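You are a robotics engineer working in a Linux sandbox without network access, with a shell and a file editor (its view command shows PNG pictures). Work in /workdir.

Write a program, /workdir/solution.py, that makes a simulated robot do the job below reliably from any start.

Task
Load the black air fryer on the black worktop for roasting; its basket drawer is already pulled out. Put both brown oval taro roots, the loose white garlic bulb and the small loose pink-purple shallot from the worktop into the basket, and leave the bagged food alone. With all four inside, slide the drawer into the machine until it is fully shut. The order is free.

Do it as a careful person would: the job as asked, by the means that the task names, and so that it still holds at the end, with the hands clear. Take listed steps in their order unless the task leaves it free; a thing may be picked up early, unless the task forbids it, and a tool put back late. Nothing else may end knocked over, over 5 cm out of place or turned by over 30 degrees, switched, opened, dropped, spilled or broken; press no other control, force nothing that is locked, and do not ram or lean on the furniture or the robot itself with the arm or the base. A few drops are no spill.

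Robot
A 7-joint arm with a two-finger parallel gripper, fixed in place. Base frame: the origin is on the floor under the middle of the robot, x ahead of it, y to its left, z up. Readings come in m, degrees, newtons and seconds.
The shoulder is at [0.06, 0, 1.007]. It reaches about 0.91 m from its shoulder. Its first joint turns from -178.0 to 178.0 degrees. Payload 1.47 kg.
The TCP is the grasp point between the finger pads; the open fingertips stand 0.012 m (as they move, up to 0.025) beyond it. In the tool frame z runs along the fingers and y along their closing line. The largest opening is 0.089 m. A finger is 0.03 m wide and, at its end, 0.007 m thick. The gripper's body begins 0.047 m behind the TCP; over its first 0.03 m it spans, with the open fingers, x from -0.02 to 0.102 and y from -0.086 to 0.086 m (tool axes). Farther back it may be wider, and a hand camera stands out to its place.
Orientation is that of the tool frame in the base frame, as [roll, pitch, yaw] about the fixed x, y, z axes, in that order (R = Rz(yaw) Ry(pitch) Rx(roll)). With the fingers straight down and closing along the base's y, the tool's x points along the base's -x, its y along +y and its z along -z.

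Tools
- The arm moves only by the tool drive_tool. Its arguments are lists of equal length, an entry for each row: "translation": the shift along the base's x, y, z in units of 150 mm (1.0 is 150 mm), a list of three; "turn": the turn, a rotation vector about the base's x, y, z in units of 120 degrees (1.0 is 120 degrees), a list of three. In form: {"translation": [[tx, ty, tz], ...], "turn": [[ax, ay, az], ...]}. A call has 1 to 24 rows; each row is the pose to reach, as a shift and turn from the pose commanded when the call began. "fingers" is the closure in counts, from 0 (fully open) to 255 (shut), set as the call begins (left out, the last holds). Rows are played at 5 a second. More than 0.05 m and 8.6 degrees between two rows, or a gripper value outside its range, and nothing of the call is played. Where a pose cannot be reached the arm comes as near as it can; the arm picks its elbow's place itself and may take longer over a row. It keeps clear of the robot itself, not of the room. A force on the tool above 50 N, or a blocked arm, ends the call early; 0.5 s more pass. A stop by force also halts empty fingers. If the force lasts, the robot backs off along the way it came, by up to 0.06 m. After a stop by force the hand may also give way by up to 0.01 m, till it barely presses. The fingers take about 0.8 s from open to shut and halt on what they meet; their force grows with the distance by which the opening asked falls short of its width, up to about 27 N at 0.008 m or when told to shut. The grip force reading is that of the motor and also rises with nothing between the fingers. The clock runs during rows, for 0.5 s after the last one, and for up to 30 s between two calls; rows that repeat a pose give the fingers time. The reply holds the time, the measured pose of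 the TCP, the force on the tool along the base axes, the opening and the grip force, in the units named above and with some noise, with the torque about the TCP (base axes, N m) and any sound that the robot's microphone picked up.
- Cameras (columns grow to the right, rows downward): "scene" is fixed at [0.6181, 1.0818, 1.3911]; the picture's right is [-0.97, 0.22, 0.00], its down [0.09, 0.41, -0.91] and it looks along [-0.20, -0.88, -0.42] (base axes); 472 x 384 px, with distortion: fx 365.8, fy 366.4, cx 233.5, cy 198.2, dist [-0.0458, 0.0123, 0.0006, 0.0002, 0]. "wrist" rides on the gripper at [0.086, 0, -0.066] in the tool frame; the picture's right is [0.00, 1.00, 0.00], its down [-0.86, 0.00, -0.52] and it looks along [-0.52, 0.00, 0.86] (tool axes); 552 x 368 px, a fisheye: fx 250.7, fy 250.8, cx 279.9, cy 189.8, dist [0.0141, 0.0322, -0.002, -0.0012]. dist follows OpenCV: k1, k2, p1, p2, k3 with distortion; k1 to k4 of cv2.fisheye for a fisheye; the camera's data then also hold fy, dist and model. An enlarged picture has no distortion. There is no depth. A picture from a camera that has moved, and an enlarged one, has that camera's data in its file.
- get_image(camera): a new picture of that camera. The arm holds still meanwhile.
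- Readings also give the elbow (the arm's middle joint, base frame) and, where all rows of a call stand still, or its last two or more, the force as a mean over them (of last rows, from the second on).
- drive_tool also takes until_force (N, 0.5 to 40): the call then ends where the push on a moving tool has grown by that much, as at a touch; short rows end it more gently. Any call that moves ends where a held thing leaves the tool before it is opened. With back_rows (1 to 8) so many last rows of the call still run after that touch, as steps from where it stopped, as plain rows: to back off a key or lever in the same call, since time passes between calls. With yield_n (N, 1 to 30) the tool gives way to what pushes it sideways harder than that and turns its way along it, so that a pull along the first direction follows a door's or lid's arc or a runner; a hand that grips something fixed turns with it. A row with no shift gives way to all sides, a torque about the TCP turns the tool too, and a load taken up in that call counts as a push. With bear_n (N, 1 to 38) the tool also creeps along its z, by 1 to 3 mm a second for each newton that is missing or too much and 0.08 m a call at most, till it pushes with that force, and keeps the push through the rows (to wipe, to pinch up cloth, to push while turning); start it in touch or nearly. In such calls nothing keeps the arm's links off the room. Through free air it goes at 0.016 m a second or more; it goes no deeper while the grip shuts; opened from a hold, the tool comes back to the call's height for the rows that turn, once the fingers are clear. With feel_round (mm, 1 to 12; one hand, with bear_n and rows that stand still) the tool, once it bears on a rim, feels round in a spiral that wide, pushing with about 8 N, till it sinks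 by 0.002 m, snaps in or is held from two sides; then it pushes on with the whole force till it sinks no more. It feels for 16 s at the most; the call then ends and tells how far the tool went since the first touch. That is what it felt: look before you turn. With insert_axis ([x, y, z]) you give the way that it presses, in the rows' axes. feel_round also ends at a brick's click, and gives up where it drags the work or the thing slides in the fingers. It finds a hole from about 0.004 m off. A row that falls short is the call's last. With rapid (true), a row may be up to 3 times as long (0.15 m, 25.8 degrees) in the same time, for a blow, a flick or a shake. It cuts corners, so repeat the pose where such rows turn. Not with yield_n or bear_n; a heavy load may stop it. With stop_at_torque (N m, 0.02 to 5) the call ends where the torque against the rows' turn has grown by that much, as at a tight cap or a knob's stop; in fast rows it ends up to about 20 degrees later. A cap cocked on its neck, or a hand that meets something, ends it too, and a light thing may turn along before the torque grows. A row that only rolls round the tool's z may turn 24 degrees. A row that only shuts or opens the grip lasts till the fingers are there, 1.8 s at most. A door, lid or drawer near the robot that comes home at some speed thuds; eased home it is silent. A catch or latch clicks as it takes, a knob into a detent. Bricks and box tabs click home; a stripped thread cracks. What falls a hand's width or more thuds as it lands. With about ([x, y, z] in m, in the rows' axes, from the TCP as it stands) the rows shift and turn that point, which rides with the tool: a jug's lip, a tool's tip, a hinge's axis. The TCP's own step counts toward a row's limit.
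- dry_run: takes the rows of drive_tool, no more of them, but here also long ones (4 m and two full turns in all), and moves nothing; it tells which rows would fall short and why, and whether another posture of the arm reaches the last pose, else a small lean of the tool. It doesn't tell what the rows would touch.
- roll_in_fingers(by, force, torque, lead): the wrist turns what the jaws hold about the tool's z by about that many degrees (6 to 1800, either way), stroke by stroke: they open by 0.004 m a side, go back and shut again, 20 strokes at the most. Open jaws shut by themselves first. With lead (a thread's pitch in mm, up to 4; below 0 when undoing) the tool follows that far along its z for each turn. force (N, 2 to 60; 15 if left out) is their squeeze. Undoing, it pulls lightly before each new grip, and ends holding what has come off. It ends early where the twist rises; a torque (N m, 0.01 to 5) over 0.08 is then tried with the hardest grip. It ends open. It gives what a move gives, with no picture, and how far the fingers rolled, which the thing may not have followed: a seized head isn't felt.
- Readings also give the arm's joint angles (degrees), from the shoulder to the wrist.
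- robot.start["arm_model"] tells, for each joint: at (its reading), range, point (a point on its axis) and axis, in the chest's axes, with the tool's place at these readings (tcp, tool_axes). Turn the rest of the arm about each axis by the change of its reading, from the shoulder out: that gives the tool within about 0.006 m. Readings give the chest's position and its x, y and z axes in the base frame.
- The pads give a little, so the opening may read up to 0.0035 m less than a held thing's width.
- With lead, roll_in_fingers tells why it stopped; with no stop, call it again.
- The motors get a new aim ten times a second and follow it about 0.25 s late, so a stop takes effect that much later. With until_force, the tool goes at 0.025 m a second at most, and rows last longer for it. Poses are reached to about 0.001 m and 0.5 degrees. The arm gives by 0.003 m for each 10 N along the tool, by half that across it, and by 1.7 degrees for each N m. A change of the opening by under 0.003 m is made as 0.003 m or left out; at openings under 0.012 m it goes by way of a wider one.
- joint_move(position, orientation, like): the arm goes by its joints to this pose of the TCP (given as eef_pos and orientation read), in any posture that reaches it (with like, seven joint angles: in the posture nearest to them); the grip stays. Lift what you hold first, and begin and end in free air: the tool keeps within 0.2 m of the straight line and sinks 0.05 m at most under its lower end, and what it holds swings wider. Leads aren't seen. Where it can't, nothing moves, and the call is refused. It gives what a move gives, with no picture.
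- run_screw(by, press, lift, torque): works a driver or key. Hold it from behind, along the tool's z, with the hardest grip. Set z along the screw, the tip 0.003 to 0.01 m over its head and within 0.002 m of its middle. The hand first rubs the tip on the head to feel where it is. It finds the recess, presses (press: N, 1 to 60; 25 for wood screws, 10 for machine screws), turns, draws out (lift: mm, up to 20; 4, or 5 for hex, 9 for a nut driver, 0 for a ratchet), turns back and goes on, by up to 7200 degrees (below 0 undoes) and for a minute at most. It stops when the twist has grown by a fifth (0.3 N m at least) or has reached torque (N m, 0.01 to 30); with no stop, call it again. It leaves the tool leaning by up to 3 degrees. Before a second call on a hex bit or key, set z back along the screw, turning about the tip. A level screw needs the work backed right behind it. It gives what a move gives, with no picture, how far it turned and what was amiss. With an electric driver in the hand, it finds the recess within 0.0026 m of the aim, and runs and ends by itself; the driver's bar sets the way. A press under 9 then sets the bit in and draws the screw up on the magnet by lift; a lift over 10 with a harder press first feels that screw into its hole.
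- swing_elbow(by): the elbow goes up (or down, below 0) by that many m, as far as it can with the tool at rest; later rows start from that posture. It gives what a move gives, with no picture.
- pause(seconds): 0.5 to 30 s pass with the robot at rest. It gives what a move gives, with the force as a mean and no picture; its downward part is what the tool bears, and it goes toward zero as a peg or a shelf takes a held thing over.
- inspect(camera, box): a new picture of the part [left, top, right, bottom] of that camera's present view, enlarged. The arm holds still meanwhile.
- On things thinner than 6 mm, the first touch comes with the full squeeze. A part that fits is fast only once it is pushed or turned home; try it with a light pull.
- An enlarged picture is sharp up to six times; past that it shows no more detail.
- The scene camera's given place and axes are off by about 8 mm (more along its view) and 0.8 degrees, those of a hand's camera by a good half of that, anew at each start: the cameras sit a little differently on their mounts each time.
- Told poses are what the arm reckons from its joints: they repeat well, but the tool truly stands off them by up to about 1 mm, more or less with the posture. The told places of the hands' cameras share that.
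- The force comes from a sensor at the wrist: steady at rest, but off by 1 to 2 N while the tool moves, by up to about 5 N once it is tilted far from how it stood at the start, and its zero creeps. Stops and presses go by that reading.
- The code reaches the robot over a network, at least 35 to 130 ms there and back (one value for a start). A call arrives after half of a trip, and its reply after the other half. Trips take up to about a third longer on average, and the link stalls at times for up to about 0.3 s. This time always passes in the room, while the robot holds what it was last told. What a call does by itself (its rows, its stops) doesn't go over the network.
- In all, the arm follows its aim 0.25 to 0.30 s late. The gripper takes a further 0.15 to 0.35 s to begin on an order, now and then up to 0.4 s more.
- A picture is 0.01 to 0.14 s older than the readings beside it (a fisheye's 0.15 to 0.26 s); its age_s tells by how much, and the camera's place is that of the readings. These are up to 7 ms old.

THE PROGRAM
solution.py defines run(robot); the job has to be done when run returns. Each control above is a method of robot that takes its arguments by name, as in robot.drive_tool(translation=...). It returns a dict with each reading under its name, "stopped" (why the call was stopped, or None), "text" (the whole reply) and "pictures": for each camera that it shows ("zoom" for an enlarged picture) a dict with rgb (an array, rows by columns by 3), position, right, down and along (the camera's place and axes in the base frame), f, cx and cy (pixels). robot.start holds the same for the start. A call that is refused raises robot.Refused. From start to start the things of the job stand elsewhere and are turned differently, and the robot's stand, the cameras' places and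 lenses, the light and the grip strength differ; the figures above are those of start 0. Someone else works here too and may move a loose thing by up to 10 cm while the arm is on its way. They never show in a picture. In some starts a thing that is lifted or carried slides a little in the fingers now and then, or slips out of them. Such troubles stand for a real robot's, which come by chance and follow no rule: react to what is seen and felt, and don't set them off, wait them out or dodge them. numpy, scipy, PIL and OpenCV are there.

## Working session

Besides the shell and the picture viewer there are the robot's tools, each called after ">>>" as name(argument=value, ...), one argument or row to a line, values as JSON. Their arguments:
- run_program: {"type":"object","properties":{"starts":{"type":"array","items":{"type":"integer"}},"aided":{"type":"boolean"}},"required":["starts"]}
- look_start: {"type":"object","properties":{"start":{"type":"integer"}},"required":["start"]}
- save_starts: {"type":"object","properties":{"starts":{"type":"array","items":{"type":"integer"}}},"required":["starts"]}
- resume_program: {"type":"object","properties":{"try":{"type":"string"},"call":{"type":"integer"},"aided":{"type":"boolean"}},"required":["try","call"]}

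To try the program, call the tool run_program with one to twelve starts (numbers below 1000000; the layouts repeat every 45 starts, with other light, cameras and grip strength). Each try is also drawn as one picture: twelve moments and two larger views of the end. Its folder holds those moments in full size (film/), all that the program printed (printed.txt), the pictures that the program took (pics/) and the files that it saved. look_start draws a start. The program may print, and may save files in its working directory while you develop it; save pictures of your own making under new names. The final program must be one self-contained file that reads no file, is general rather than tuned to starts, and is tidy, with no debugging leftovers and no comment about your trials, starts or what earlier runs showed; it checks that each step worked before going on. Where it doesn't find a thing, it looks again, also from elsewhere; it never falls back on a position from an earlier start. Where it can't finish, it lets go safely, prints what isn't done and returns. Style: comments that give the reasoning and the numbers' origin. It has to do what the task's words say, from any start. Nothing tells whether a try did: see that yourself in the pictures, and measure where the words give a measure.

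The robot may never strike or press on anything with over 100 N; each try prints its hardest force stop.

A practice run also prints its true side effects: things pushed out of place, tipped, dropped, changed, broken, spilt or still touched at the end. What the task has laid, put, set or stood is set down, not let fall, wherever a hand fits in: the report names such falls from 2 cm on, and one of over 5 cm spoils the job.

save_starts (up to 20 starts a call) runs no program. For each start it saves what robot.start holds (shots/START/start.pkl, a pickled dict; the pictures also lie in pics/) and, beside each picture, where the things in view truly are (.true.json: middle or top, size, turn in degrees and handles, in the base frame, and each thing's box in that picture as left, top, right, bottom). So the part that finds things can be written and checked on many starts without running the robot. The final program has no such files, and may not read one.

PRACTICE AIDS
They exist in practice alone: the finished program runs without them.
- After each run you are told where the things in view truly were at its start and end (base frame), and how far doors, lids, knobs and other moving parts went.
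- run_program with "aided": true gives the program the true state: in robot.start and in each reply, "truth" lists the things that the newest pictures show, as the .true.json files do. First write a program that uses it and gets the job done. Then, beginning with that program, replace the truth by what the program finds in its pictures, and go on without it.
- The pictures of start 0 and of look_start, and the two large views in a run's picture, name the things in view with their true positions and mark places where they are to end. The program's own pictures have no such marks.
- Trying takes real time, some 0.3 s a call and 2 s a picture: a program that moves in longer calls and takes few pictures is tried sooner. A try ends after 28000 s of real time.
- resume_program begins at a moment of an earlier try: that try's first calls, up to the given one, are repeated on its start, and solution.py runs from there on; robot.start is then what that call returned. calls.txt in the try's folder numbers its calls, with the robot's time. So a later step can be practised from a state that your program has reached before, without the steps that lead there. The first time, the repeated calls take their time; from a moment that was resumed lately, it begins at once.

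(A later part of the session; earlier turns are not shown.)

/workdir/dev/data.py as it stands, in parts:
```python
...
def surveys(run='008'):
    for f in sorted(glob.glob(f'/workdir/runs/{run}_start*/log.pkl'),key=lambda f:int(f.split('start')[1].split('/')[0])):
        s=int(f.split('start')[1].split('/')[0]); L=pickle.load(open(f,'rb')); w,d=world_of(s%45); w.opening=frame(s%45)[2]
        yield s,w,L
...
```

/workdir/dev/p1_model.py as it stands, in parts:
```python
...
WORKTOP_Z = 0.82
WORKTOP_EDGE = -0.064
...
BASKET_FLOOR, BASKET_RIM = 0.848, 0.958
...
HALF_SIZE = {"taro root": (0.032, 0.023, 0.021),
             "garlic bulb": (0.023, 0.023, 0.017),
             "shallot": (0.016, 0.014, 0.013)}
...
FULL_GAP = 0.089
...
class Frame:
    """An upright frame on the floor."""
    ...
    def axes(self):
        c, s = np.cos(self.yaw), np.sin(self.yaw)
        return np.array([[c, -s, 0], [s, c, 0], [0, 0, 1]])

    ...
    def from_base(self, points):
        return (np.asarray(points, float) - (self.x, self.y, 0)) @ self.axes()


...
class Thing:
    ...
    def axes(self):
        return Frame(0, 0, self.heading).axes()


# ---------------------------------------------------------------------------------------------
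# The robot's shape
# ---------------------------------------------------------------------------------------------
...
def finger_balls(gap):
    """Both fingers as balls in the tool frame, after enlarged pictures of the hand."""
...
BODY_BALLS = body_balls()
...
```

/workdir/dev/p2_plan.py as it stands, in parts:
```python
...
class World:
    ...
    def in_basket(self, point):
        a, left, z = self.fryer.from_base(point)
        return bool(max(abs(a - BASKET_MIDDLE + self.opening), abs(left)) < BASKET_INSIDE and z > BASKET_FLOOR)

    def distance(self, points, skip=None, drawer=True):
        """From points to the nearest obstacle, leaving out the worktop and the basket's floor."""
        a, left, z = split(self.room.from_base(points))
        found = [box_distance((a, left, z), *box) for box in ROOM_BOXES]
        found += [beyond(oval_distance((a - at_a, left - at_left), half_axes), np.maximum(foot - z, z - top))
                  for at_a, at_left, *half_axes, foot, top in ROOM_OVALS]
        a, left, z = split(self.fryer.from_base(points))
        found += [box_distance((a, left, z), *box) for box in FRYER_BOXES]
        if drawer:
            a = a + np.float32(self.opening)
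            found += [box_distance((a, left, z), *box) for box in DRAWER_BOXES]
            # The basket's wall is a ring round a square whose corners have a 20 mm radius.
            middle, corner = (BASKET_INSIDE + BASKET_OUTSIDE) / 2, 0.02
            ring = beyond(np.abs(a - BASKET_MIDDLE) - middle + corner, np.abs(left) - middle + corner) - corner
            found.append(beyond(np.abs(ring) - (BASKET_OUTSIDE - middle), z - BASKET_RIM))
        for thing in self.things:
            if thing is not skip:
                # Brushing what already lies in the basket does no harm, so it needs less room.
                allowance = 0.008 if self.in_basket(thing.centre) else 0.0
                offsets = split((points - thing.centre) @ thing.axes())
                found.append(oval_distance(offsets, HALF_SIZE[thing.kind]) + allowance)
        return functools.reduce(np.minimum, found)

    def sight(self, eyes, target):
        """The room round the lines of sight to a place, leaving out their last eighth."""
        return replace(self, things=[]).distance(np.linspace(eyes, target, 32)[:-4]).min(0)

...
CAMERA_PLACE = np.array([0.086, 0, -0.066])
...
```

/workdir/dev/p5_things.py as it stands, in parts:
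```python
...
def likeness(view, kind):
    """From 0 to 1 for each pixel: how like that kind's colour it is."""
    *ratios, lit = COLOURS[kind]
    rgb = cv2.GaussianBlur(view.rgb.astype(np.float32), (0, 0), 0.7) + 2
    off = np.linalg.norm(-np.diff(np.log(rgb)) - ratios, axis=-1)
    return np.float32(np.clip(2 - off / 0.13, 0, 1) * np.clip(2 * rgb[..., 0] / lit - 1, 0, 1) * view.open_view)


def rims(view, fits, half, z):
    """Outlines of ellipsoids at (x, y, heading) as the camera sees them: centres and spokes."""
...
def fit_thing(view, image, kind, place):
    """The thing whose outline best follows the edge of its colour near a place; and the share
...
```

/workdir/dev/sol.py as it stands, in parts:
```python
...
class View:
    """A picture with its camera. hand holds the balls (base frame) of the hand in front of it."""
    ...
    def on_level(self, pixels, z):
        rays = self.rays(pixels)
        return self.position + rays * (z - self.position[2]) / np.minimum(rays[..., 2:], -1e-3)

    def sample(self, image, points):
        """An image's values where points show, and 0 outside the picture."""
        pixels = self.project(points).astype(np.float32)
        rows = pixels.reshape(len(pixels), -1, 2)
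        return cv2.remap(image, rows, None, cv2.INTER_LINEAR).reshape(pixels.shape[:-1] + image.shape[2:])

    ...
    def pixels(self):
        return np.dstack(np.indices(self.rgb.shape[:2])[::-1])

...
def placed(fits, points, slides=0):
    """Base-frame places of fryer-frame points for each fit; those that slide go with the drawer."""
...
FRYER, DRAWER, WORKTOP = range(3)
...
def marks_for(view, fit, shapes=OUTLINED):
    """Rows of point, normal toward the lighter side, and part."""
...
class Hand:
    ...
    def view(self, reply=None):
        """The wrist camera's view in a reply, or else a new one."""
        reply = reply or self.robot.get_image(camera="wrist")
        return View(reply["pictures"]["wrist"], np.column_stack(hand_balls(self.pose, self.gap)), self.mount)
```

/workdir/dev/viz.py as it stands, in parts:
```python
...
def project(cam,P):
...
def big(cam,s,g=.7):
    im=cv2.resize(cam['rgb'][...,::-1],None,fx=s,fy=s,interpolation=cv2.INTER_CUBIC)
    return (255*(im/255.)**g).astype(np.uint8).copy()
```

```bash
cd /workdir && cat dev/p4_find.py dev/p5_things.py dev/p6_hand.py dev/common.py dev/data.py dev/survey.py
```

```text
# ---------------------------------------------------------------------------------------------
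# Finding the fryer. A "fit" is its frame (x, y, yaw) and how far the drawer stands out.
# ---------------------------------------------------------------------------------------------
BLACK_POINTS = np.vstack([
    grid((0.08, 0.16, 0.24, 0.32), (-0.12, 0, 0.12), (0.96, 1.06, 1.17)),       # in the housing
    grid((-0.10, -0.04, 0.02), (-0.10, 0, 0.10), (0.87, 0.94)),                 # in the basket
    grid((-0.05, -0.01, 0.03), np.linspace(0.18, 0.54, 7), [WORKTOP_Z])])
LIGHT_POINTS = np.vstack([
    grid([-0.08], np.linspace(0.25, 0.65, 9), (0.62, 0.74)),                    # cabinet's front
    grid((0.00, 0.04, 0.08), (-0.26, -0.32), (0.98, 1.02)),                     # rice cooker
    grid((0.14, 0.18, 0.22), (0.45, 0.51), (0.98, 1.03)),                       # bag of crackers
    grid((0.12, 0.22, 0.32), (-0.1, 0.1), [1.29]),                              # air over the fryer
    grid([-0.25], (-0.1, 0, 0.1), (0.93, 1.00))])                               # air before the drawer


def placed(fits, points, slides=0):
    """Base-frame places of fryer-frame points for each fit; those that slide go with the drawer."""
    x, y, yaw, opening = fits.T[..., None]
    a, left, z = points.T
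    a = a - opening * slides
    cosine, sine = np.cos(yaw), np.sin(yaw)
    return np.stack([x + cosine * a - sine * left, y + sine * a + cosine * left, z + 0 * x], -1)


def climb(score, fit, spread, rounds, count=150):
    """The best fit near a given one, by sampling round the best of the last samples."""
    rng = np.random.default_rng(0)
    spread = np.diag(np.square(spread))
    for _ in range(rounds):
        fits = rng.multivariate_normal(fit, spread, count)
        best = fits[np.argsort(-score(fits))[:count // 8]]
        spread = 0.3 * spread + 0.7 * (best - fit).T @ (best - fit) / len(best)
        fit = best.mean(0)
    return fit, score(fit[None])[0]


def rough_fit(views):
    """Where the fryer's black bulk and its light surroundings match the pictures, and how well."""
    points = np.vstack([BLACK_POINTS, LIGHT_POINTS])
    weights = np.r_[np.full(len(BLACK_POINTS), -1 / len(BLACK_POINTS)),
                    np.full(len(LIGHT_POINTS), 1 / len(LIGHT_POINTS))] / (2 * len(views))
    tones = [cv2.GaussianBlur(view.tone, (0, 0), 3) for view in views]

    def score(fits):
        at = placed(fits, points)
        return sum(view.sample(tone, at) @ weights for view, tone in zip(views, tones))

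    # Any bearing, with the drawer facing the robot and within its reach.
    a, left, yaw = grid(np.arange(0.3, 0.8, 0.04), np.arange(-0.4, 0.45, 0.04), np.arange(-180, 180, 6) * DEG).T
    fits = np.c_[a * np.cos(yaw) - left * np.sin(yaw), a * np.sin(yaw) + left * np.cos(yaw), yaw, TRAVEL + 0 * a]
    scores = np.concatenate([score(part) for part in np.array_split(fits, 20)])
    return max((climb(score, fit, (0.03, 0.03, 4 * DEG, 0), 8) for fit in fits[np.argsort(-scores)[:4]]),
               key=lambda found: found[1])


def outline(eye, low, high, radius, spacing):
    """Points and outward normals on the outline of a box with rounded edges, seen from eye."""
    low, high = np.add(low, radius), np.subtract(high, radius)
    found = []
    for axis, corner in itertools.product(range(3), grid((-1, 1), (-1, 1))):
        outward, length = np.insert(corner, axis, 0), high[axis] - low[axis]
        count = int(length / spacing)
        points = np.tile(np.where(outward > 0, high, low), (count, 1))
        points[:, axis] += length * (np.arange(count) + 0.5) / max(count, 1)
        sight = points - eye
        normals = unit(np.cross(sight, np.eye(3)[axis]))
        normals *= np.sign(normals @ outward)[:, None]
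        found.append(np.c_[points + radius * normals, normals][(normals * outward).min(1) >= 0])
    return np.vstack(found)


# Low corner, high corner, radius of the edges; what it goes with; 1 if darker than its ground.
FRYER, DRAWER, WORKTOP = range(3)
OUTLINED = [
    ((0.049, -0.150, 0.900), (0.352, 0.150, 1.200), 0.045, FRYER, 1),
    ((WORKTOP_EDGE, -0.20, WORKTOP_Z - 0.025), (0.9, 0.65, WORKTOP_Z), 0.002, WORKTOP, 1),
    (*DRAWER_BOXES[0], 0.006, DRAWER, 1),
    ((PANEL_BACK, -BASKET_OUTSIDE, 0.843), (0.31, BASKET_OUTSIDE, BASKET_RIM), 0.012, DRAWER, 1),
    ((-0.008, -0.053, 0.947), (0.008, 0.053, 0.963), 0.008, DRAWER, -1),
    ((0.002, -0.063, 0.947), (0.045, -0.047, 0.963), 0.008, DRAWER, -1),
    ((0.002, 0.047, 0.947), (0.045, 0.063, 0.963), 0.008, DRAWER, -1),
]


def marks_for(view, fit, shapes=OUTLINED):
    """Rows of point, normal toward the lighter side, and part."""
    eye = Frame(*fit[:3]).from_base(view.position)
    rows = []
    for k, (*shape, part, darker) in enumerate(shapes):
        found = outline(eye + ((part == DRAWER) * fit[3], 0, 0), *shape, 0.01)
        rows.append(np.c_[found[:, :3], darker * found[:, 3:], np.full(len(found), part), np.full(len(found), k)])
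    angles = np.arange(16) * 22.5 * DEG
    spokes = np.c_[0 * angles, np.cos(angles), np.sin(angles)]
    for side in (-1, 1):
        rows.append(np.c_[(DIAL_FACE, side * DIAL_LEFT, DIAL_Z) + DIAL_RADIUS * spokes, -spokes, np.full(16, FRYER), np.full(16, 9)])
    rows = np.vstack(rows)
    return rows[(rows[:, 6] != WORKTOP) | (rows[:, 0] < WORKTOP_EDGE + 0.004)]


# ---------------------------------------------------------------------------------------------
# Finding the loose things
# ---------------------------------------------------------------------------------------------
# Logarithms of red over green and of green over blue, which shade doesn't change and the
# cameras' colour casts shift by 0.05; and the least red of a lit face. The worktop has about 35.
COLOURS = {"taro root": (0.24, 0.35, 70), "garlic bulb": (0.07, 0.08, 120), "shallot": (0.54, 0.13, 85)}


def likeness(view, kind):
    """From 0 to 1 for each pixel: how like that kind's colour it is."""
    *ratios, lit = COLOURS[kind]
    rgb = cv2.GaussianBlur(view.rgb.astype(np.float32), (0, 0), 0.7) + 2
    off = np.linalg.norm(-np.diff(np.log(rgb)) - ratios, axis=-1)
    return np.float32(np.clip(2 - off / 0.13, 0, 1) * np.clip(2 * rgb[..., 0] / lit - 1, 0, 1) * view.open_view)


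def rims(view, fits, half, z):
    """Outlines of ellipsoids at (x, y, heading) as the camera sees them: centres and spokes."""
    centres = np.c_[fits[:, :2], np.full(len(fits), z)]
    shapes = Rotation.from_rotvec(fits[:, 2:] * (0, 0, 1)).as_matrix() * half      # of a unit ball
    sight = unit(np.linalg.solve(shapes, (centres - view.position)[..., None])[..., 0])
    across = unit(np.cross(sight, (1, 0, 0)))
    angles = np.arange(36)[:, None] * 10 * DEG
    ring = np.cos(angles) * across[:, None] + np.sin(angles) * np.cross(sight, across)[:, None]
    return centres[:, None], ring @ shapes.transpose(0, 2, 1)


def fit_thing(view, image, kind, place):
    """The thing whose outline best follows the edge of its colour near a place; and the share
    of that outline which is like it inside and unlike it outside."""
    half = np.array(HALF_SIZE[kind])

    def score(fits):
        centres, spokes = rims(view, fits, half, place[2])
        inside, outside = (sum(view.sample(image, centres + scale * spokes) for scale in scales)
                           for scales in ((0.6, 0.75, 0.9), (1.1, 1.2, 1.3)))
        return (inside - outside).mean(1) / 3

    trials = np.c_[np.tile(place[:2], (12, 1)), np.arange(12) * 15 * DEG]
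    fit, match = climb(score, trials[np.argmax(score(trials))], (0.005, 0.005, 20 * DEG), 6, 64)
    return Thing(kind, np.r_[fit[:2], place[2]], fit[2]), match


# ---------------------------------------------------------------------------------------------
# Moving
# ---------------------------------------------------------------------------------------------
SHIFT_UNIT, TURN_UNIT = 0.15, 120 * DEG
MOST_ROWS = 20          # of 8 degrees each: a call's turn then stays under half a turn


class Hand:
    """Drives the arm along poses and keeps its latest readings."""

    def __init__(self, robot):
        self.robot, self.arm = robot, ArmModel(robot.start)
        self.mount = np.zeros(6)
        self.take_note(robot.start)

    def take_note(self, reading):
        self.reading, self.gap = reading, reading["finger_gap"]
        self.force = np.array(reading["force"])
        axes = Rotation.from_euler("xyz", reading["orientation"], degrees=True).as_matrix()
        lean = -axes[:2, 2] / np.sinc(np.arccos(np.clip(-axes[2, 2], -1, 1)) / np.pi)
        turn = axes.T @ tool_axes([0, 0, 0, *lean, 0])
        pose = np.r_[reading["eef_pos"], lean, np.arctan2(turn[1, 0], turn[0, 0])]
        self.pose = self.arm.unwound(pose, reading["joint angles"][6] * DEG)

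    def play(self, rows, **options):
        """Play poses as rows. True if the hand got to the last one."""
        for part in np.array_split(rows, -(-len(rows) // MOST_ROWS)):
            turns = Rotation.from_matrix(tool_axes(part) @ tool_axes(self.pose).T).as_rotvec()
            self.take_note(self.robot.drive_tool(translation=((part[:, :3] - self.pose[:3]) / SHIFT_UNIT).tolist(),
                                                 turn=(turns / TURN_UNIT).tolist(), **options))
            miss = part[-1] - self.pose
            if self.reading["stopped"] or np.linalg.norm(miss[:3]) > 0.004 or np.linalg.norm(miss[3:]) > 3 * DEG:
                return False
        return True

    def move(self, corners, step=0.025, **options):
        """Go along straight legs. Each corner is repeated, because the arm follows 0.3 s late
        and would otherwise cut it."""
        ends = [self.pose, *corners]
        legs = [np.vstack([between([a, b], step, 7.5 * DEG), b]) for a, b in zip(ends[:-1], ends[1:])]
        return self.play(np.vstack(legs), **options)

    def grip(self, gap):
        self.play(self.pose[None], fingers=int(round(255 * np.clip(1 - gap / FULL_GAP, 0, 1))))

    def raise_elbow(self):
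        """Long moves let the elbow drift aside, where the plans don't expect it."""
        self.take_note(self.robot.swing_elbow(by=0.3))

    def view(self, reply=None):
        """The wrist camera's view in a reply, or else a new one."""
        reply = reply or self.robot.get_image(camera="wrist")
        return View(reply["pictures"]["wrist"], np.column_stack(hand_balls(self.pose, self.gap)), self.mount)


import sys,time,pickle,json; sys.path.insert(0,'/workdir/dev'); sys.path.insert(0,'/workdir')
import os,glob
os.chdir('/workdir')
src=''.join(open(f).read() for f in sorted(glob.glob('/workdir/dev/p[0-9]_*.py')))
open('/workdir/dev/sol.py','w').write(src)
from sol import *
from summ import things,frame
def world_of(s):
    d=pickle.load(open(f'/workdir/shots/{s}/start.pkl','rb'))
    O,F,now=frame(s); fr=Frame(O[0],O[1],np.arctan2(F[1,0],F[0,0]))
    room=Frame(O[0],O[1],round(fr.yaw/(np.pi/4))*np.pi/4)
    th=[Thing(t['name'],np.array(t['centre']),t['yaw']*DEG) for t in things(s) if t['name'] in WANTED]
    return World(ArmModel(d),fr,room,0.2,th),d
from common import *
import glob
def surveys(run='008'):
    for f in sorted(glob.glob(f'/workdir/runs/{run}_start*/log.pkl'),key=lambda f:int(f.split('start')[1].split('/')[0])):
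        s=int(f.split('start')[1].split('/')[0]); L=pickle.load(open(f,'rb')); w,d=world_of(s%45); w.opening=frame(s%45)[2]
        yield s,w,L
def start_views(d):
    class R: start=d
    h=Hand(R); return [View(d['pictures']['scene']),h.view(d)]
import pickle
def run(robot):
    hand=Hand(robot); log=[]
    dr=[t for t in robot.start['truth'] if t['name']=='air fryer drawer'][0]
    h=np.array(dr['handles'][0]); ax=-np.array(dr['axis']); yaw=np.arctan2(ax[1],ax[0]); O=h+ax*dr['now']
    fr=Frame(O[0],O[1],yaw)
    views=[View(robot.start['pictures']['scene']),hand.view(robot.start)]
    fit,_=rough_fit(views)
    rough=Frame(*fit[:3])
    log+=[('start',v.picture,v.hand) for v in views]
    def look(tag,w,pose):
        route,room=plan_route(w,hand.pose,pose,FULL_GAP)
        ok=hand.move(route); e0=hand.reading['elbow']; t0=hand.reading['t']
        if tag not in('rough','front'):
            try: hand.raise_elbow()
            except robot.Refused as e: print('refused',e)
        v=hand.view()
        if tag=='top': print(tag,ok,round(room,3),e0,hand.reading['elbow'],round(hand.reading['t']-t0,1),hand.reading['text'][:200].replace('\n','|'))
        elif not ok or room<.02: print(tag,ok,room)
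        log.append((tag,v.picture,v.hand))
    w=World(hand.arm,rough,rough,TRAVEL)
    look('rough',w,hand.arm.pose(rough,[-.21,0.10,1.12,-33*DEG,0,160*DEG]))
    w=World(hand.arm,fr,fr,dr['now'])
    look('front',w,hand.arm.pose(fr,[-.21,0.10,1.12,-33*DEG,0,160*DEG]))
    look('top',w,plan_view(w,fr.to_base([.04,.33,.84]),fr.yaw+160*DEG,.34))
    look('top2',w,plan_view(w,fr.to_base([.04,.36,.84]),fr.yaw+80*DEG,.28))
    look('top3',w,plan_view(w,fr.to_base([.04,.33,.84]),fr.yaw-20*DEG,.28))
    look('basket',w,hand.arm.pose(fr,[-.08,0.02,1.10,0,0,140*DEG]))
    pickle.dump(log,open('log.pkl','wb'))
```

```bash
cd /workdir && cat dev/tcal2.py dev/tmarks.py dev/viz.py summ.py mont.py dev/tplan.py; cat dev/tcoarse.py
```

```text
from data import *
np.set_printoptions(suppress=True,precision=1,linewidth=200)
def sightings(w,views):
    O=[]
    for i,v in enumerate(views):
        for j,t in enumerate(w.things):
            x,y=np.round(v.project(t.centre)).astype(int); r=int(t.half[0]*v.focal[0]/np.linalg.norm(t.centre-v.position))
            if not(r<x<552-r and r<y<368-r) or not v.open_view[y-r:y+r,x-r:x+r].all(): continue
            if w.distance(np.linspace(v.position,t.centre,30),skip=t).min()<0.02: continue
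            f,m=fit_thing(v,likeness(v,t.kind),t.kind,t.centre)
            if m>.8: O.append((i,j,v.project(f.centre)))
    return O
sig=np.r_[0.004,0.004,0.007,np.full(3,0.5*DEG)]
def truemount(w,pics):
    views=[View(p) for p in pics]; O=sightings(w,views)
    def res(m):
        for v in views: v.remount(m)
        return np.concatenate([views[i].project(w.things[j].centre)-u for i,j,u in O])
    m=optimize.least_squares(lambda m:np.r_[res(m)/.5,m/sig],np.zeros(6),x_scale=sig,loss='soft_l1').x
    return m,res(m),O,views
if __name__=='__main__':
  for s,w,L in surveys(sys.argv[1]):
    pics=[p['wrist'] for _,p,_ in L]
    m,r,O,views=truemount(w,pics)
    def res2(x):
        for v in views: v.remount(x[:6])
        return np.concatenate([views[i].project(w.things[j].centre+np.r_[x[6+2*j:8+2*j],0])-u for i,j,u in O])
    x=optimize.least_squares(lambda x:np.r_[res2(x)/.5,x[:6]/sig,x[6:]/.1],np.zeros(14),x_scale=np.r_[sig,[.003]*8],loss='soft_l1').x
    ms,_=measure_mount(pics)
    print(s,len(O),'true',m[:3]*1000,(m[3:]/DEG).round(2).tolist(),np.sqrt((r**2).mean()).round(2),'| self',x[:3]*1000,(x[3:6]/DEG).round(2).tolist(),np.sqrt((res2(x)**2).mean()).round(2),x[6:].reshape(4,2).mean(0)*1000,'| sift',ms[:3]*1000,(ms[3:]/DEG).round(2).tolist())
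from data import *
from viz import big
M=pickle.load(open('dev/mounts008.pkl','rb'))
for s,w,L in surveys('008'):
    if s!=int(sys.argv[1]): continue
    fit=np.array([w.fryer.x,w.fryer.y,w.fryer.yaw,w.opening]); ims=[]
    for tag,p,_ in [L[int(k)] for k in sys.argv[2:]]:
        v=View(p['wrist'],M[s]); S=2; im=big(v.picture,S,.55); m=marks_for(v,fit)
        for u,k in zip(v.project(placed(fit[None],m[:,:3],m[:,6]==DRAWER)[0]),m[:,7]): cv2.circle(im,tuple(np.int32(np.round((u+.5)*S-.5))),1,[(0,0,255),(0,255,0),(0,255,255),(255,0,255)][int(k)%4],-1)
        ims.append(im)
    cv2.imwrite('v/a.png',np.vstack([np.hstack(ims[:2]),np.hstack(ims[2:4])]))
import numpy as np, cv2, pickle
from scipy.spatial.transform import Rotation as Rot
def project(cam,P):
    d=np.asarray(P,float)-cam['position']
    x,y,z=d@cam['right'],d@cam['down'],d@cam['along']
    m=cam.get('model'); fy=cam.get('fy',cam['f'])
    if m=='fisheye':
        r=np.hypot(x,y)+1e-12; t=np.arctan2(r,z); k=cam['dist']; t2=t*t
        s=t*(1+t2*(k[0]+t2*(k[1]+t2*(k[2]+t2*k[3]))))/r; u,v=x*s,y*s
    else:
        u,v=x/z,y/z
        if m=='radial':
            k1,k2,p1,p2,k3=cam['dist']; r2=u*u+v*v; g=1+r2*(k1+r2*(k2+r2*k3))
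            u,v=u*g+2*p1*u*v+p2*(r2+2*u*u),v*g+p1*(r2+2*v*v)+2*p2*u*v
    return np.stack([cam['cx']+cam['f']*u,cam['cy']+fy*v],-1)
def plane_view(cam,o,ex,ey,xr,yr,res,gamma=1,grid=0.02,lab=2):
    xs=np.arange(xr[0],xr[1],res); ys=np.arange(yr[0],yr[1],res)
    X,Y=np.meshgrid(xs,ys); P=np.array(o)+X[...,None]*np.array(ex)+Y[...,None]*np.array(ey)
    uv=project(cam,P).astype(np.float32)
    im=cv2.remap(cam['rgb'],uv[...,0],uv[...,1],cv2.INTER_CUBIC)[...,::-1]
    im=(255*(im/255.)**gamma).astype(np.uint8).copy()
    if grid:
        ov=im.copy()
        for k in range(int(np.ceil(xr[0]/grid)),int(xr[1]/grid)+1):
            c=int(round((k*grid-xr[0])/res)); cv2.line(ov,(c,0),(c,im.shape[0]),(0,0,255) if k==0 else (0,200,0),1)
        for k in range(int(np.ceil(yr[0]/grid)),int(yr[1]/grid)+1):
            c=int(round((k*grid-yr[0])/res)); cv2.line(ov,(0,c),(im.shape[1],c),(0,0,255) if k==0 else (0,200,0),1)
        im=cv2.addWeighted(im,.65,ov,.35,0)
        for k in range(int(np.ceil(xr[0]/grid)),int(xr[1]/grid)+1):
            if k%lab==0: cv2.putText(im,'%d'%round(k*grid*1000),(int((k*grid-xr[0])/res)-10,10),0,.35,(0,255,255),1)
        for k in range(int(np.ceil(yr[0]/grid)),int(yr[1]/grid)+1):
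            if k%lab==0: cv2.putText(im,'%d'%round(k*grid*1000),(0,int((k*grid-yr[0])/res)+3),0,.35,(0,255,255),1)
    return im
def rot(r): return Rot.from_euler('xyz',r['orientation'],degrees=True).as_matrix()
def corr(cam,x):
    c=dict(cam); M=np.c_[cam['right'],cam['down'],cam['along']]
    c['position']=cam['position']+M@x[:3]; M=M@Rot.from_rotvec(x[3:6]).as_matrix()
    c['right'],c['down'],c['along']=M.T
    return c
def poly(im,cam,P,col,s=1,closed=True,n=12):
    P=np.array(P,float)
    if closed: P=np.vstack([P,P[:1]])
    Q=np.vstack([np.linspace(a,b,n) for a,b in zip(P[:-1],P[1:])])
    uv=(project(cam,Q)+.5)*s-.5
    cv2.polylines(im,[np.round(uv*16).astype(np.int32)],False,col,1,cv2.LINE_AA,4)
def box(im,cam,lo,hi,col,s=1,T=lambda p:p):
    (a,b,c),(d,e,f)=lo,hi
    for z in (c,f): poly(im,cam,T(np.array([[a,b,z],[d,b,z],[d,e,z],[a,e,z]])),col,s)
    for x,y in ((a,b),(d,b),(d,e),(a,e)): poly(im,cam,T(np.array([[x,y,c],[x,y,f]])),col,s,False)
def cyl(im,cam,c,r,zs,col,s=1,T=lambda p:p):
    t=np.linspace(0,2*np.pi,32)
    for z in zs: poly(im,cam,T(np.c_[c[0]+r*np.cos(t),c[1]+r*np.sin(t),z+0*t]),col,s,n=2)
def big(cam,s,g=.7):
    im=cv2.resize(cam['rgb'][...,::-1],None,fx=s,fy=s,interpolation=cv2.INTER_CUBIC)
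    return (255*(im/255.)**g).astype(np.uint8).copy()
import pickle,json,sys,numpy as np
def things(s):
    th=[]
    for c in ('scene','wrist'):
        for t in json.load(open(f'shots/{s}/pics/000_{c}.true.json'))['things']:
            if not any(t['name']==u['name'] and t.get('centre')==u.get('centre') for u in th): th.append(t)
    return th
if __name__=='__main__':
  for s in range(45):
    d=pickle.load(open(f'shots/{s}/start.pkl','rb'))
    th=things(s)
    print(s,'eef',d['eef_pos'],d['orientation'],'scene',d['pictures']['scene']['position'], 'chest', d['chest position'][2])
    o=''
    for t in th:
        if 'size' in t: o+=f"  {t['name'][:6]} {t.get('centre')} {t['size']} {t['yaw']:.0f};"
        elif 'handles' in t: o+=f"  {t['name'][10:]} {t['centre']} {t['handles']} {t['axis']} {t['now']};"
        else: o+=str(t)
    if s<10: print(o)
def frame(s):
    th=things(s)
    dr=[t for t in th if t['name']=='air fryer drawer'][0]
    h=np.array(dr['handles'][0]); a=np.array(dr['centre'][:2])-h[:2]
    ax=-np.array(dr['axis'][:2]); ang=np.arctan2(ax[1],ax[0])
    a=np.array([np.cos(ang),np.sin(ang),0]); l=np.array([-a[1],a[0],0])
    O=h+a*dr['now']; O[2]=0
    return O,np.c_[a,l,[0,0,1]],dr['now']
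import sys,cv2,numpy as np
def mont(files,out,cols=3,scale=1):
    ims=[cv2.imread(f) for f in files]
    h=max(i.shape[0] for i in ims); w=max(i.shape[1] for i in ims)
    rows=(len(ims)+cols-1)//cols
    M=np.zeros((rows*h,cols*w,3),np.uint8)
    for k,(i,f) in enumerate(zip(ims,files)):
        i=i.copy(); cv2.putText(i,f[-34:],(3,12),0,0.4,(0,255,255),1)
        M[k//cols*h:k//cols*h+i.shape[0],k%cols*w:k%cols*w+i.shape[1]]=i
    if scale!=1: M=cv2.resize(M,None,fx=scale,fy=scale,interpolation=cv2.INTER_AREA if scale<1 else cv2.INTER_CUBIC)
    cv2.imwrite(out,M)
if __name__=='__main__':
    mont(sys.argv[3:],sys.argv[1],int(sys.argv[2]))
from common import *
for s in (map(int,sys.argv[1:]) if len(sys.argv)>1 else range(45)):
    w,d=world_of(s); t0=time.time(); o=''; cur=w.arm.pose(w.fryer,[-.1,.3,1.1,0,0,2.5])
    for k in range(4):
        g=max((plan_grasp(w,t) for t in w.things if not w.in_basket(t.centre)),key=lambda g:g.score)
        r0,m0=plan_route(w,cur,g.hover,g.open_gap)
        p=plan_placing(w,g)
        r1,m1=plan_route(w,g.hover,p.over,g.width,g.load(),g.thing)
        w.things.remove(g.thing); w.things.append(p.thing); cur=p.over
        q=w.fryer.from_base(p.thing.centre)
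        o+=f"{g.thing.kind[0]} g{g.room*1000:.0f} ln{np.hypot(*g.pose[3:5])/DEG:.0f} sp{(g.pose[5]-w.fryer.yaw)/DEG:.0f} r{m0*1000:.0f},{m1*1000:.0f} p{p.room*1000:.0f}({q[0]*1000:.0f},{q[1]*1000:.0f}) sp{(p.pose[5]-w.fryer.yaw)/DEG:.0f}| "
    print(s,o,round(time.time()-t0,1),flush=True)
from data import *
np.set_printoptions(suppress=True,precision=2)
E=[]
for s in range(45):
    w,d=world_of(s); views=start_views(d)
    fit,sc=rough_fit(views)
    e=w.fryer.from_base([fit[0],fit[1],0]); ey=wrap(fit[2]-w.fryer.yaw)/DEG
    E.append([e[0]*1000,e[1]*1000,ey,sc])
    if np.hypot(*e[:2])>.06 or abs(ey)>8: print(s,np.array(E[-1]))
E=np.array(E); print(E.mean(0),E.std(0),E.min(0),E.max(0),sep='\n')
ims=[]
for s,w,L in surveys('009'):
    views=[View(p,h) for _,p,h in L]
    fit,sc=rough_fit(views[:2]); e=w.fryer.from_base([fit[0],fit[1],0]); ey=wrap(fit[2]-w.fryer.yaw)/DEG
    fit,sc2=rough_fit(views[:3]); e2=w.fryer.from_base([fit[0],fit[1],0]); ey2=wrap(fit[2]-w.fryer.yaw)/DEG
    print(s,e[:2]*1000,round(ey),round(sc,2),'|',e2[:2]*1000,round(ey2),round(sc2,2))
    if s in (3,25,36):
        for k in (1,2,3,7): 
            v=views[k]; cv2.imwrite(f'v/t_{s}_{k}.png',np.uint8(v.rgb[...,::-1]*np.where(v.open_view[...,None]>0,1,(.8,.5,.8))+(1-v.open_view[...,None])*(40,0,40))); ims.append(f'v/t_{s}_{k}.png')
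from mont import mont; mont(ims,'v/a.png',4,.9)
```

View /workdir/start0/pics/000_scene.png

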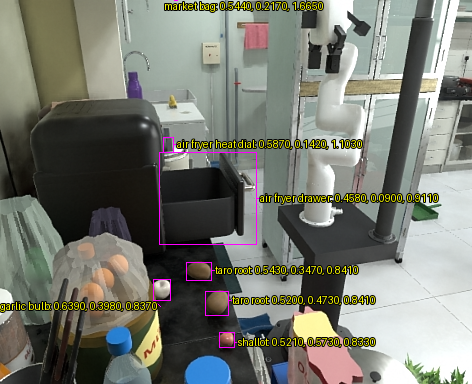

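```bash
cd /workdir && cat > dev/tmarks.py <<'EOF'
from data import *
from viz import big
for s,w,L in surveys('009'):
    if s!=int(sys.argv[1]): continue
    fit=np.array([w.fryer.x,w.fryer.y,w.fryer.yaw,w.opening]); ims=[]
    for tag,p,h in [L[int(k)] for k in sys.argv[2:]]:
        v=View(p,h); S=1.6; im=big(v.picture,S,.55); m=marks_for(v,fit)
        for u,k in zip(v.project(placed(fit[None],m[:,:3],m[:,6]==DRAWER)[0]),m[:,7]): cv2.circle(im,tuple(np.int32(np.round((u+.5)*S-.5))),1,[(0,0,255),(0,255,0),(0,255,255),(255,0,255)][int(k)%4],-1)
        ims.append(im)
    cv2.imwrite('v/a.png',np.vstack([np.hstack(ims[:2]),np.hstack(ims[2:4])]))
EOF
python dev/tmarks.py 9 2 3 4 7
```

```text
(no output)
```

View /workdir/v/a.png

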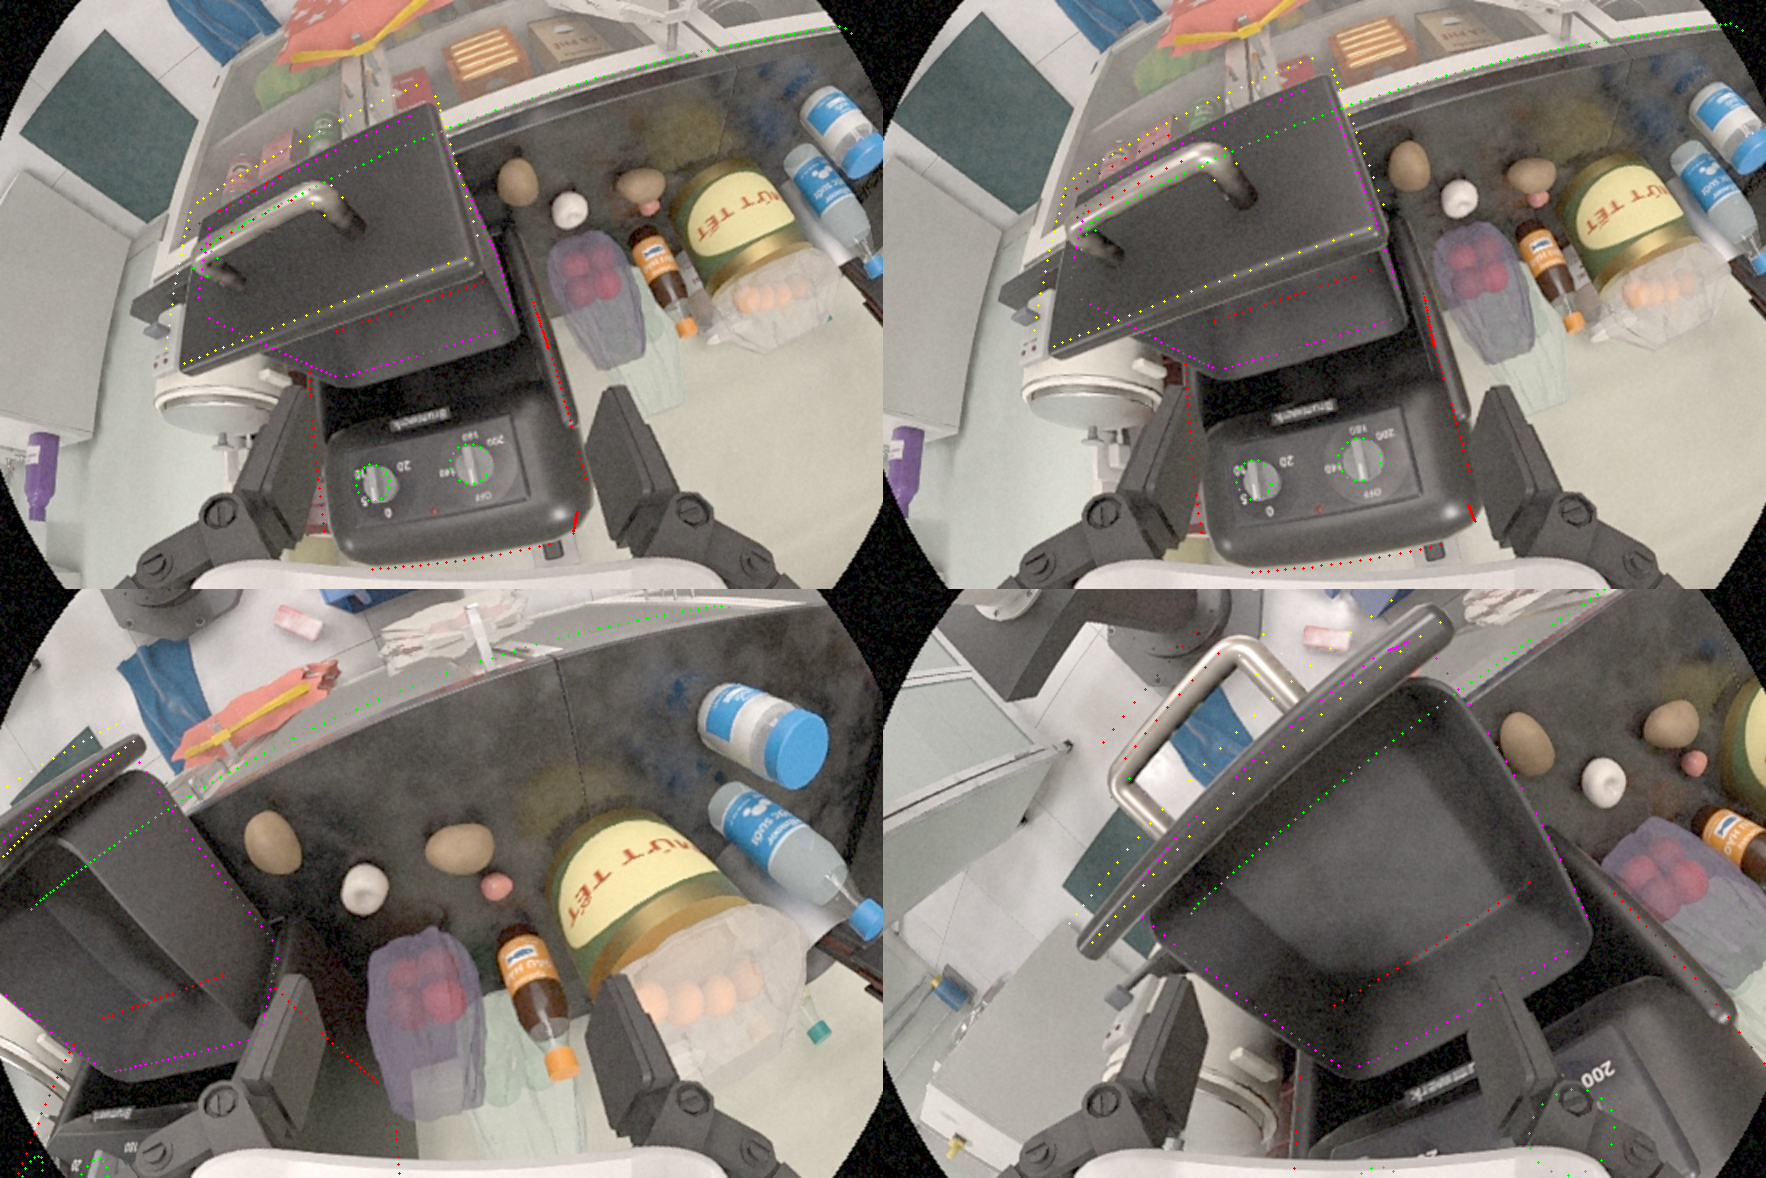

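```bash
cd /workdir && python - <<'EOF'
import re
s=open('dev/p5_things.py').read()
s=s.rstrip('\n')+'''


def edge_step(view, thing):
    """By what factor a thing is brighter than the ground just round it. Glare fades out softly."""
    centres, spokes = rims(view, np.r_[thing.centre[:2], thing.heading][None], thing.half, thing.centre[2])
    inside, outside = (view.sample(view.rgb, centres + scale * spokes)[..., 0] + 5.0 for scale in (0.8, 1.2))
    return np.median(inside / outside)


def resting_place(world, view, pixel, kind):
    """Where a thing that shows at this pixel lies, or None if the pixel shows clutter or floor."""
    height = HALF_SIZE[kind][2]
    place = view.on_level(pixel, BASKET_FLOOR + height)
    if not world.in_basket(place):
        place = view.on_level(pixel, WORKTOP_Z + height)
        if not world.on_worktop(place):
            return None
    # The clutter's shapes are generous, so a line of sight may graze them.
    return place if world.sight(view.position, place) > -0.008 else None


def find_things(world, view):
    """The loose things that a view shows, each with its match, the best first."""
    found = []
    for kind, half in HALF_SIZE.items():
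        image = likeness(view, kind)
        depth = cv2.distanceTransform(np.uint8(image > 0.5), cv2.DIST_L2, 5)
        peaks = view.pixels[(depth >= 3) & (depth == ndimage.maximum_filter(depth, 9))]
        for pixel in sorted(peaks, key=lambda p: -depth[p[1], p[0]])[:60]:
            place = resting_place(world, view, pixel, kind)
            if place is None or any(thing.covers(place) for thing, _ in found if thing.kind == kind):
                continue
            size = depth[pixel[1], pixel[0]] * np.linalg.norm(place - view.position) / view.focal[0] / half[1]
            if 0.35 < size < 1.5:
                found.append(fit_thing(view, image, kind, place))
    return sorted(found, key=lambda entry: -entry[1])


'''
open('dev/p5_things.py','w').write(s)
s=open('dev/p1_model.py').read()
s=s.replace('''        return Frame(0, 0, self.heading).axes()
''','''        return Frame(0, 0, self.heading).axes()

    def covers(self, point):
        return np.linalg.norm((point - self.centre) @ self.axes() / self.half) < 1
''')
open('dev/p1_model.py','w').write(s)
s=open('dev/p2_plan.py').read()
s=s.replace('''    def distance(self, points, skip=None, drawer=True):''','''    def on_worktop(self, point):
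        """Whether a place is on the free part of the worktop, beside the fryer."""
        a, left, _ = self.room.from_base(point)
        return bool(WORKTOP_EDGE < a and 0.11 < left < 0.75 and replace(self, things=[]).distance(point[None]) > 0)

    def distance(self, points, skip=None, drawer=True):''')
open('dev/p2_plan.py','w').write(s)
EOF
cat > dev/tfind.py <<'EOF'
from data import *
np.set_printoptions(suppress=True,precision=2,linewidth=200)
T=[];F=[];miss=0;t0=time.time();n=0
def hb(p):
    # hand balls from the camera's place
    R=np.c_[p['right'],p['down'],p['along']]@np.array([[0,1,0],[-.857,0,-.515],[-.515,0,.857]])
    b=np.vstack([BODY_BALLS,finger_balls(FULL_GAP)]); return np.c_[p['position']+(b[:,:3]-CAMERA_PLACE)@R.T,b[:,3]]
def allviews():
    for s,w,L in surveys('009'): yield s,w,[(t,View(p,h)) for t,p,h in L[2:]]
    for s,w,L in surveys('008'): yield s,w,[(t,View(p['wrist'],hb(p['wrist']))) for t,p,_ in L]
if __name__=='__main__':
  for s,w,V in allviews():
    for k,(tag,v) in enumerate(V):
        n+=1; f=find_things(w,v); got=set()
        for t,m in f:
            d=min((np.linalg.norm(t.centre-u.centre),j) for j,u in enumerate(w.things) if u.kind==t.kind)
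            e=edge_step(v,t)
            if d[0]<.02 and d[1] not in got:
                got.add(d[1]); T.append((m,e))
                if m<.5 or e<1.5: print('weak',s,k,tag,t.kind,round(m,2),round(e,2),round(d[0],3))
            else:
                F.append((m,e))
                if m>.35: print('FALSE',s,k,tag,t.kind,round(m,2),round(e,2),w.fryer.from_base(t.centre),round(d[0],3),v.project(t.centre))
        for j,u in enumerate(w.things):
            if j not in got and w.sight(v.position,u.centre)>.012:
                c,sp=rims(v,np.r_[u.centre[:2],u.heading][None],u.half,u.centre[2])
                if v.sample(v.open_view,c+sp).mean()>.95: print('MISS',s,k,tag,u.kind,w.fryer.from_base(u.centre),v.project(u.centre))
  T=np.array(T);F=np.array(F); print(len(T),len(F),np.percentile(T,[1,5,25,50],axis=0),np.percentile(F,[50,90,99,100],axis=0),(time.time()-t0)/n)
EOF
python dev/tfind.py
```

```text
weak 3 0 rough shallot 0.11 0.96 0.008
MISS 3 0 rough garlic bulb [0.04 0.24 0.84] [377.3  104.24]
MISS 3 1 front garlic bulb [0.04 0.24 0.84] [365.07 108.9 ]
MISS 3 3 top2 garlic bulb [0.04 0.24 0.84] [297.63 221.12]
weak 3 4 top3 taro root 0.76 0.74 0.006
MISS 3 5 basket garlic bulb [0.04 0.24 0.84] [452.55  95.54]
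FALSE 9 0 rough shallot 0.69 2.26 [0.15 0.35 0.83] 0.023 [405.74 129.29]
MISS 9 0 rough shallot [0.13 0.35 0.83] [405.62 123.6 ]
FALSE 22 4 top3 garlic bulb 0.41 1.01 [-0.07  0.14  0.84] 0.246 [443.45 173.02]
FALSE 23 3 top2 garlic bulb 0.35 1.44 [-0.05  0.49  0.84] 0.226 [166.41  42.56]
MISS 25 0 rough garlic bulb [0.04 0.4  0.84] [437.13  83.37]
MISS 25 1 front garlic bulb [0.04 0.4  0.84] [439.15  86.06]
FALSE 25 2 top taro root 0.36 1.21 [0.05 0.45 0.84] 0.096 [373.21 123.15]
weak 25 4 top3 taro root 0.77 1.06 0.006
FALSE 29 5 basket taro root 0.45 1.76 [0.27 0.4  0.84] 0.229 [535.94 152.7 ]
FALSE 36 3 top2 garlic bulb 0.42 1.33 [-0.06  0.46  0.84] 0.197 [170.98  75.62]
FALSE 36 3 top2 garlic bulb 0.41 1.34 [-0.06  0.46  0.84] 0.197 [170.14  75.84]
FALSE 36 3 top2 garlic bulb 0.36 1.25 [-0.05  0.48  0.84] 0.222 [169.21  50.49]
weak 36 4 top3 shallot 0.79 0.93 0.002
FALSE 36 4 top3 garlic bulb 0.5 1.65 [-0.08  0.5   0.84] 0.245 [200.61 249.45]
weak 43 4 top3 taro root 0.74 1.28 0.003
FALSE 43 4 top3 garlic bulb 0.41 1.36 [-0.07  0.14  0.84] 0.19 [442.07 172.78]
FALSE 43 5 basket taro root 0.37 1.63 [0.27 0.39 0.84] 0.294 [534.94 155.09]
MISS 0 0 start garlic bulb [0.09 0.31 0.84] [332.23 246.35]
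weak 0 1 rough shallot 0.43 3.22 0.004
MISS 0 1 rough garlic bulb [0.09 0.31 0.84] [452.49 134.05]
weak 0 3 basket taro root 0.45 1.26 0.007
weak 0 4 side taro root 0.17 1.0 0.004
FALSE 0 6 top2 garlic bulb 0.43 1.37 [-0.05  0.45  0.84] 0.201 [165.19  34.73]
FALSE 0 6 top2 garlic bulb 0.43 1.39 [-0.05  0.45  0.84] 0.202 [164.77  34.49]
weak 0 6 top2 shallot 0.3 1.0 0.003
weak 1 4 side shallot 0.29 1.0 0.007
weak 1 4 side taro root 0.16 1.0 0.012
MISS 2 0 start garlic bulb [0.07 0.33 0.84] [455.25 163.78]
weak 2 1 rough taro root 0.42 2.05 0.009
MISS 2 1 rough garlic bulb [0.07 0.33 0.84] [471.73 101.34]
weak 2 2 front taro root 0.3 1.08 0.006
MISS 8 0 start garlic bulb [0.06 0.24 0.84] [289.9  262.88]
weak 8 4 side garlic bulb 0.47 1.0 0.008
FALSE 8 6 top2 garlic bulb 0.44 1.24 [-0.05  0.46  0.84] 0.249 [161.95  21.03]
FALSE 8 6 top2 garlic bulb 0.38 1.13 [-0.06  0.4   0.84] 0.2 [174.55  76.61]
MISS 15 0 start garlic bulb [0.07 0.29 0.84] [310.24 261.34]
MISS 15 1 rough garlic bulb [0.07 0.29 0.84] [438.51 134.81]
FALSE 15 6 top2 garlic bulb 0.43 1.3 [-0.05  0.44  0.84] 0.192 [169.35  38.95]
FALSE 15 6 top2 garlic bulb 0.43 1.3 [-0.05  0.44  0.84] 0.193 [169.05  38.65]
MISS 16 0 start garlic bulb [-0.04  0.36  0.84] [191.46 218.05]
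MISS 16 1 rough garlic bulb [-0.04  0.36  0.84] [466.14  76.7 ]
MISS 16 2 front garlic bulb [-0.04  0.36  0.84] [485.33 100.64]
MISS 16 3 basket garlic bulb [-0.04  0.36  0.84] [498.83  54.37]
FALSE 16 6 top2 garlic bulb 0.39 1.27 [-0.05  0.44  0.84] 0.075 [168.37  46.11]
weak 22 0 start taro root 0.5 2.56 0.006
MISS 22 0 start garlic bulb [-0.04  0.38  0.84] [333.4  244.11]
weak 22 2 front taro root 0.49 1.37 0.011
weak 22 2 front taro root 0.4 1.93 0.005
weak 22 3 basket garlic bulb 0.47 5.63 0.002
weak 22 6 top2 taro root 0.26 1.0 0.004
MISS 23 0 start garlic bulb [-0.02  0.27  0.84] [144.5  133.25]
weak 23 3 basket shallot 0.45 1.57 0.004
FALSE 23 6 top2 garlic bulb 0.37 1.16 [-0.06  0.44  0.84] 0.181 [160.13  39.8 ]
FALSE 23 6 top2 garlic bulb 0.37 1.16 [-0.06  0.44  0.84] 0.182 [160.4   39.13]
MISS 26 0 start garlic bulb [0.07 0.24 0.84] [440.48 136.94]
FALSE 26 1 rough taro root 0.37 1.23 [0.01 0.4  0.84] 0.039 [479.85  78.34]
MISS 26 1 rough garlic bulb [0.07 0.24 0.84] [417.16 137.83]
weak 26 4 side garlic bulb 0.44 2.55 0.004
weak 26 4 side taro root 0.27 1.0 0.002
FALSE 26 6 top2 garlic bulb 0.36 1.22 [-0.06  0.41  0.84] 0.218 [171.99  65.5 ]
MISS 32 0 start garlic bulb [0.04 0.27 0.84] [279.12 259.71]
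weak 32 6 top2 taro root 0.44 1.0 0.005
MISS 36 0 start garlic bulb [-0.03  0.26  0.84] [373.37 145.89]
weak 36 3 basket taro root 0.31 3.42 0.013
FALSE 36 6 top2 garlic bulb 0.46 1.98 [-0.08  0.32  0.84] 0.073 [186.48 144.34]
MISS 41 0 start garlic bulb [0.1  0.34 0.84] [302.81 286.64]
MISS 41 1 rough garlic bulb [0.1  0.34 0.84] [484.8  104.57]
MISS 41 2 front garlic bulb [0.1  0.34 0.84] [462.93 154.87]
MISS 41 3 basket garlic bulb [0.1  0.34 0.84] [502.98 133.59]
408 83 [[0.27 1.  ]
 [0.51 1.91]
 [0.82 2.76]
 [0.89 3.39]] [[0.3  1.2 ]
 [0.43 1.64]
 [0.53 2.33]
 [0.69 2.63]] 0.1097704605622725
```

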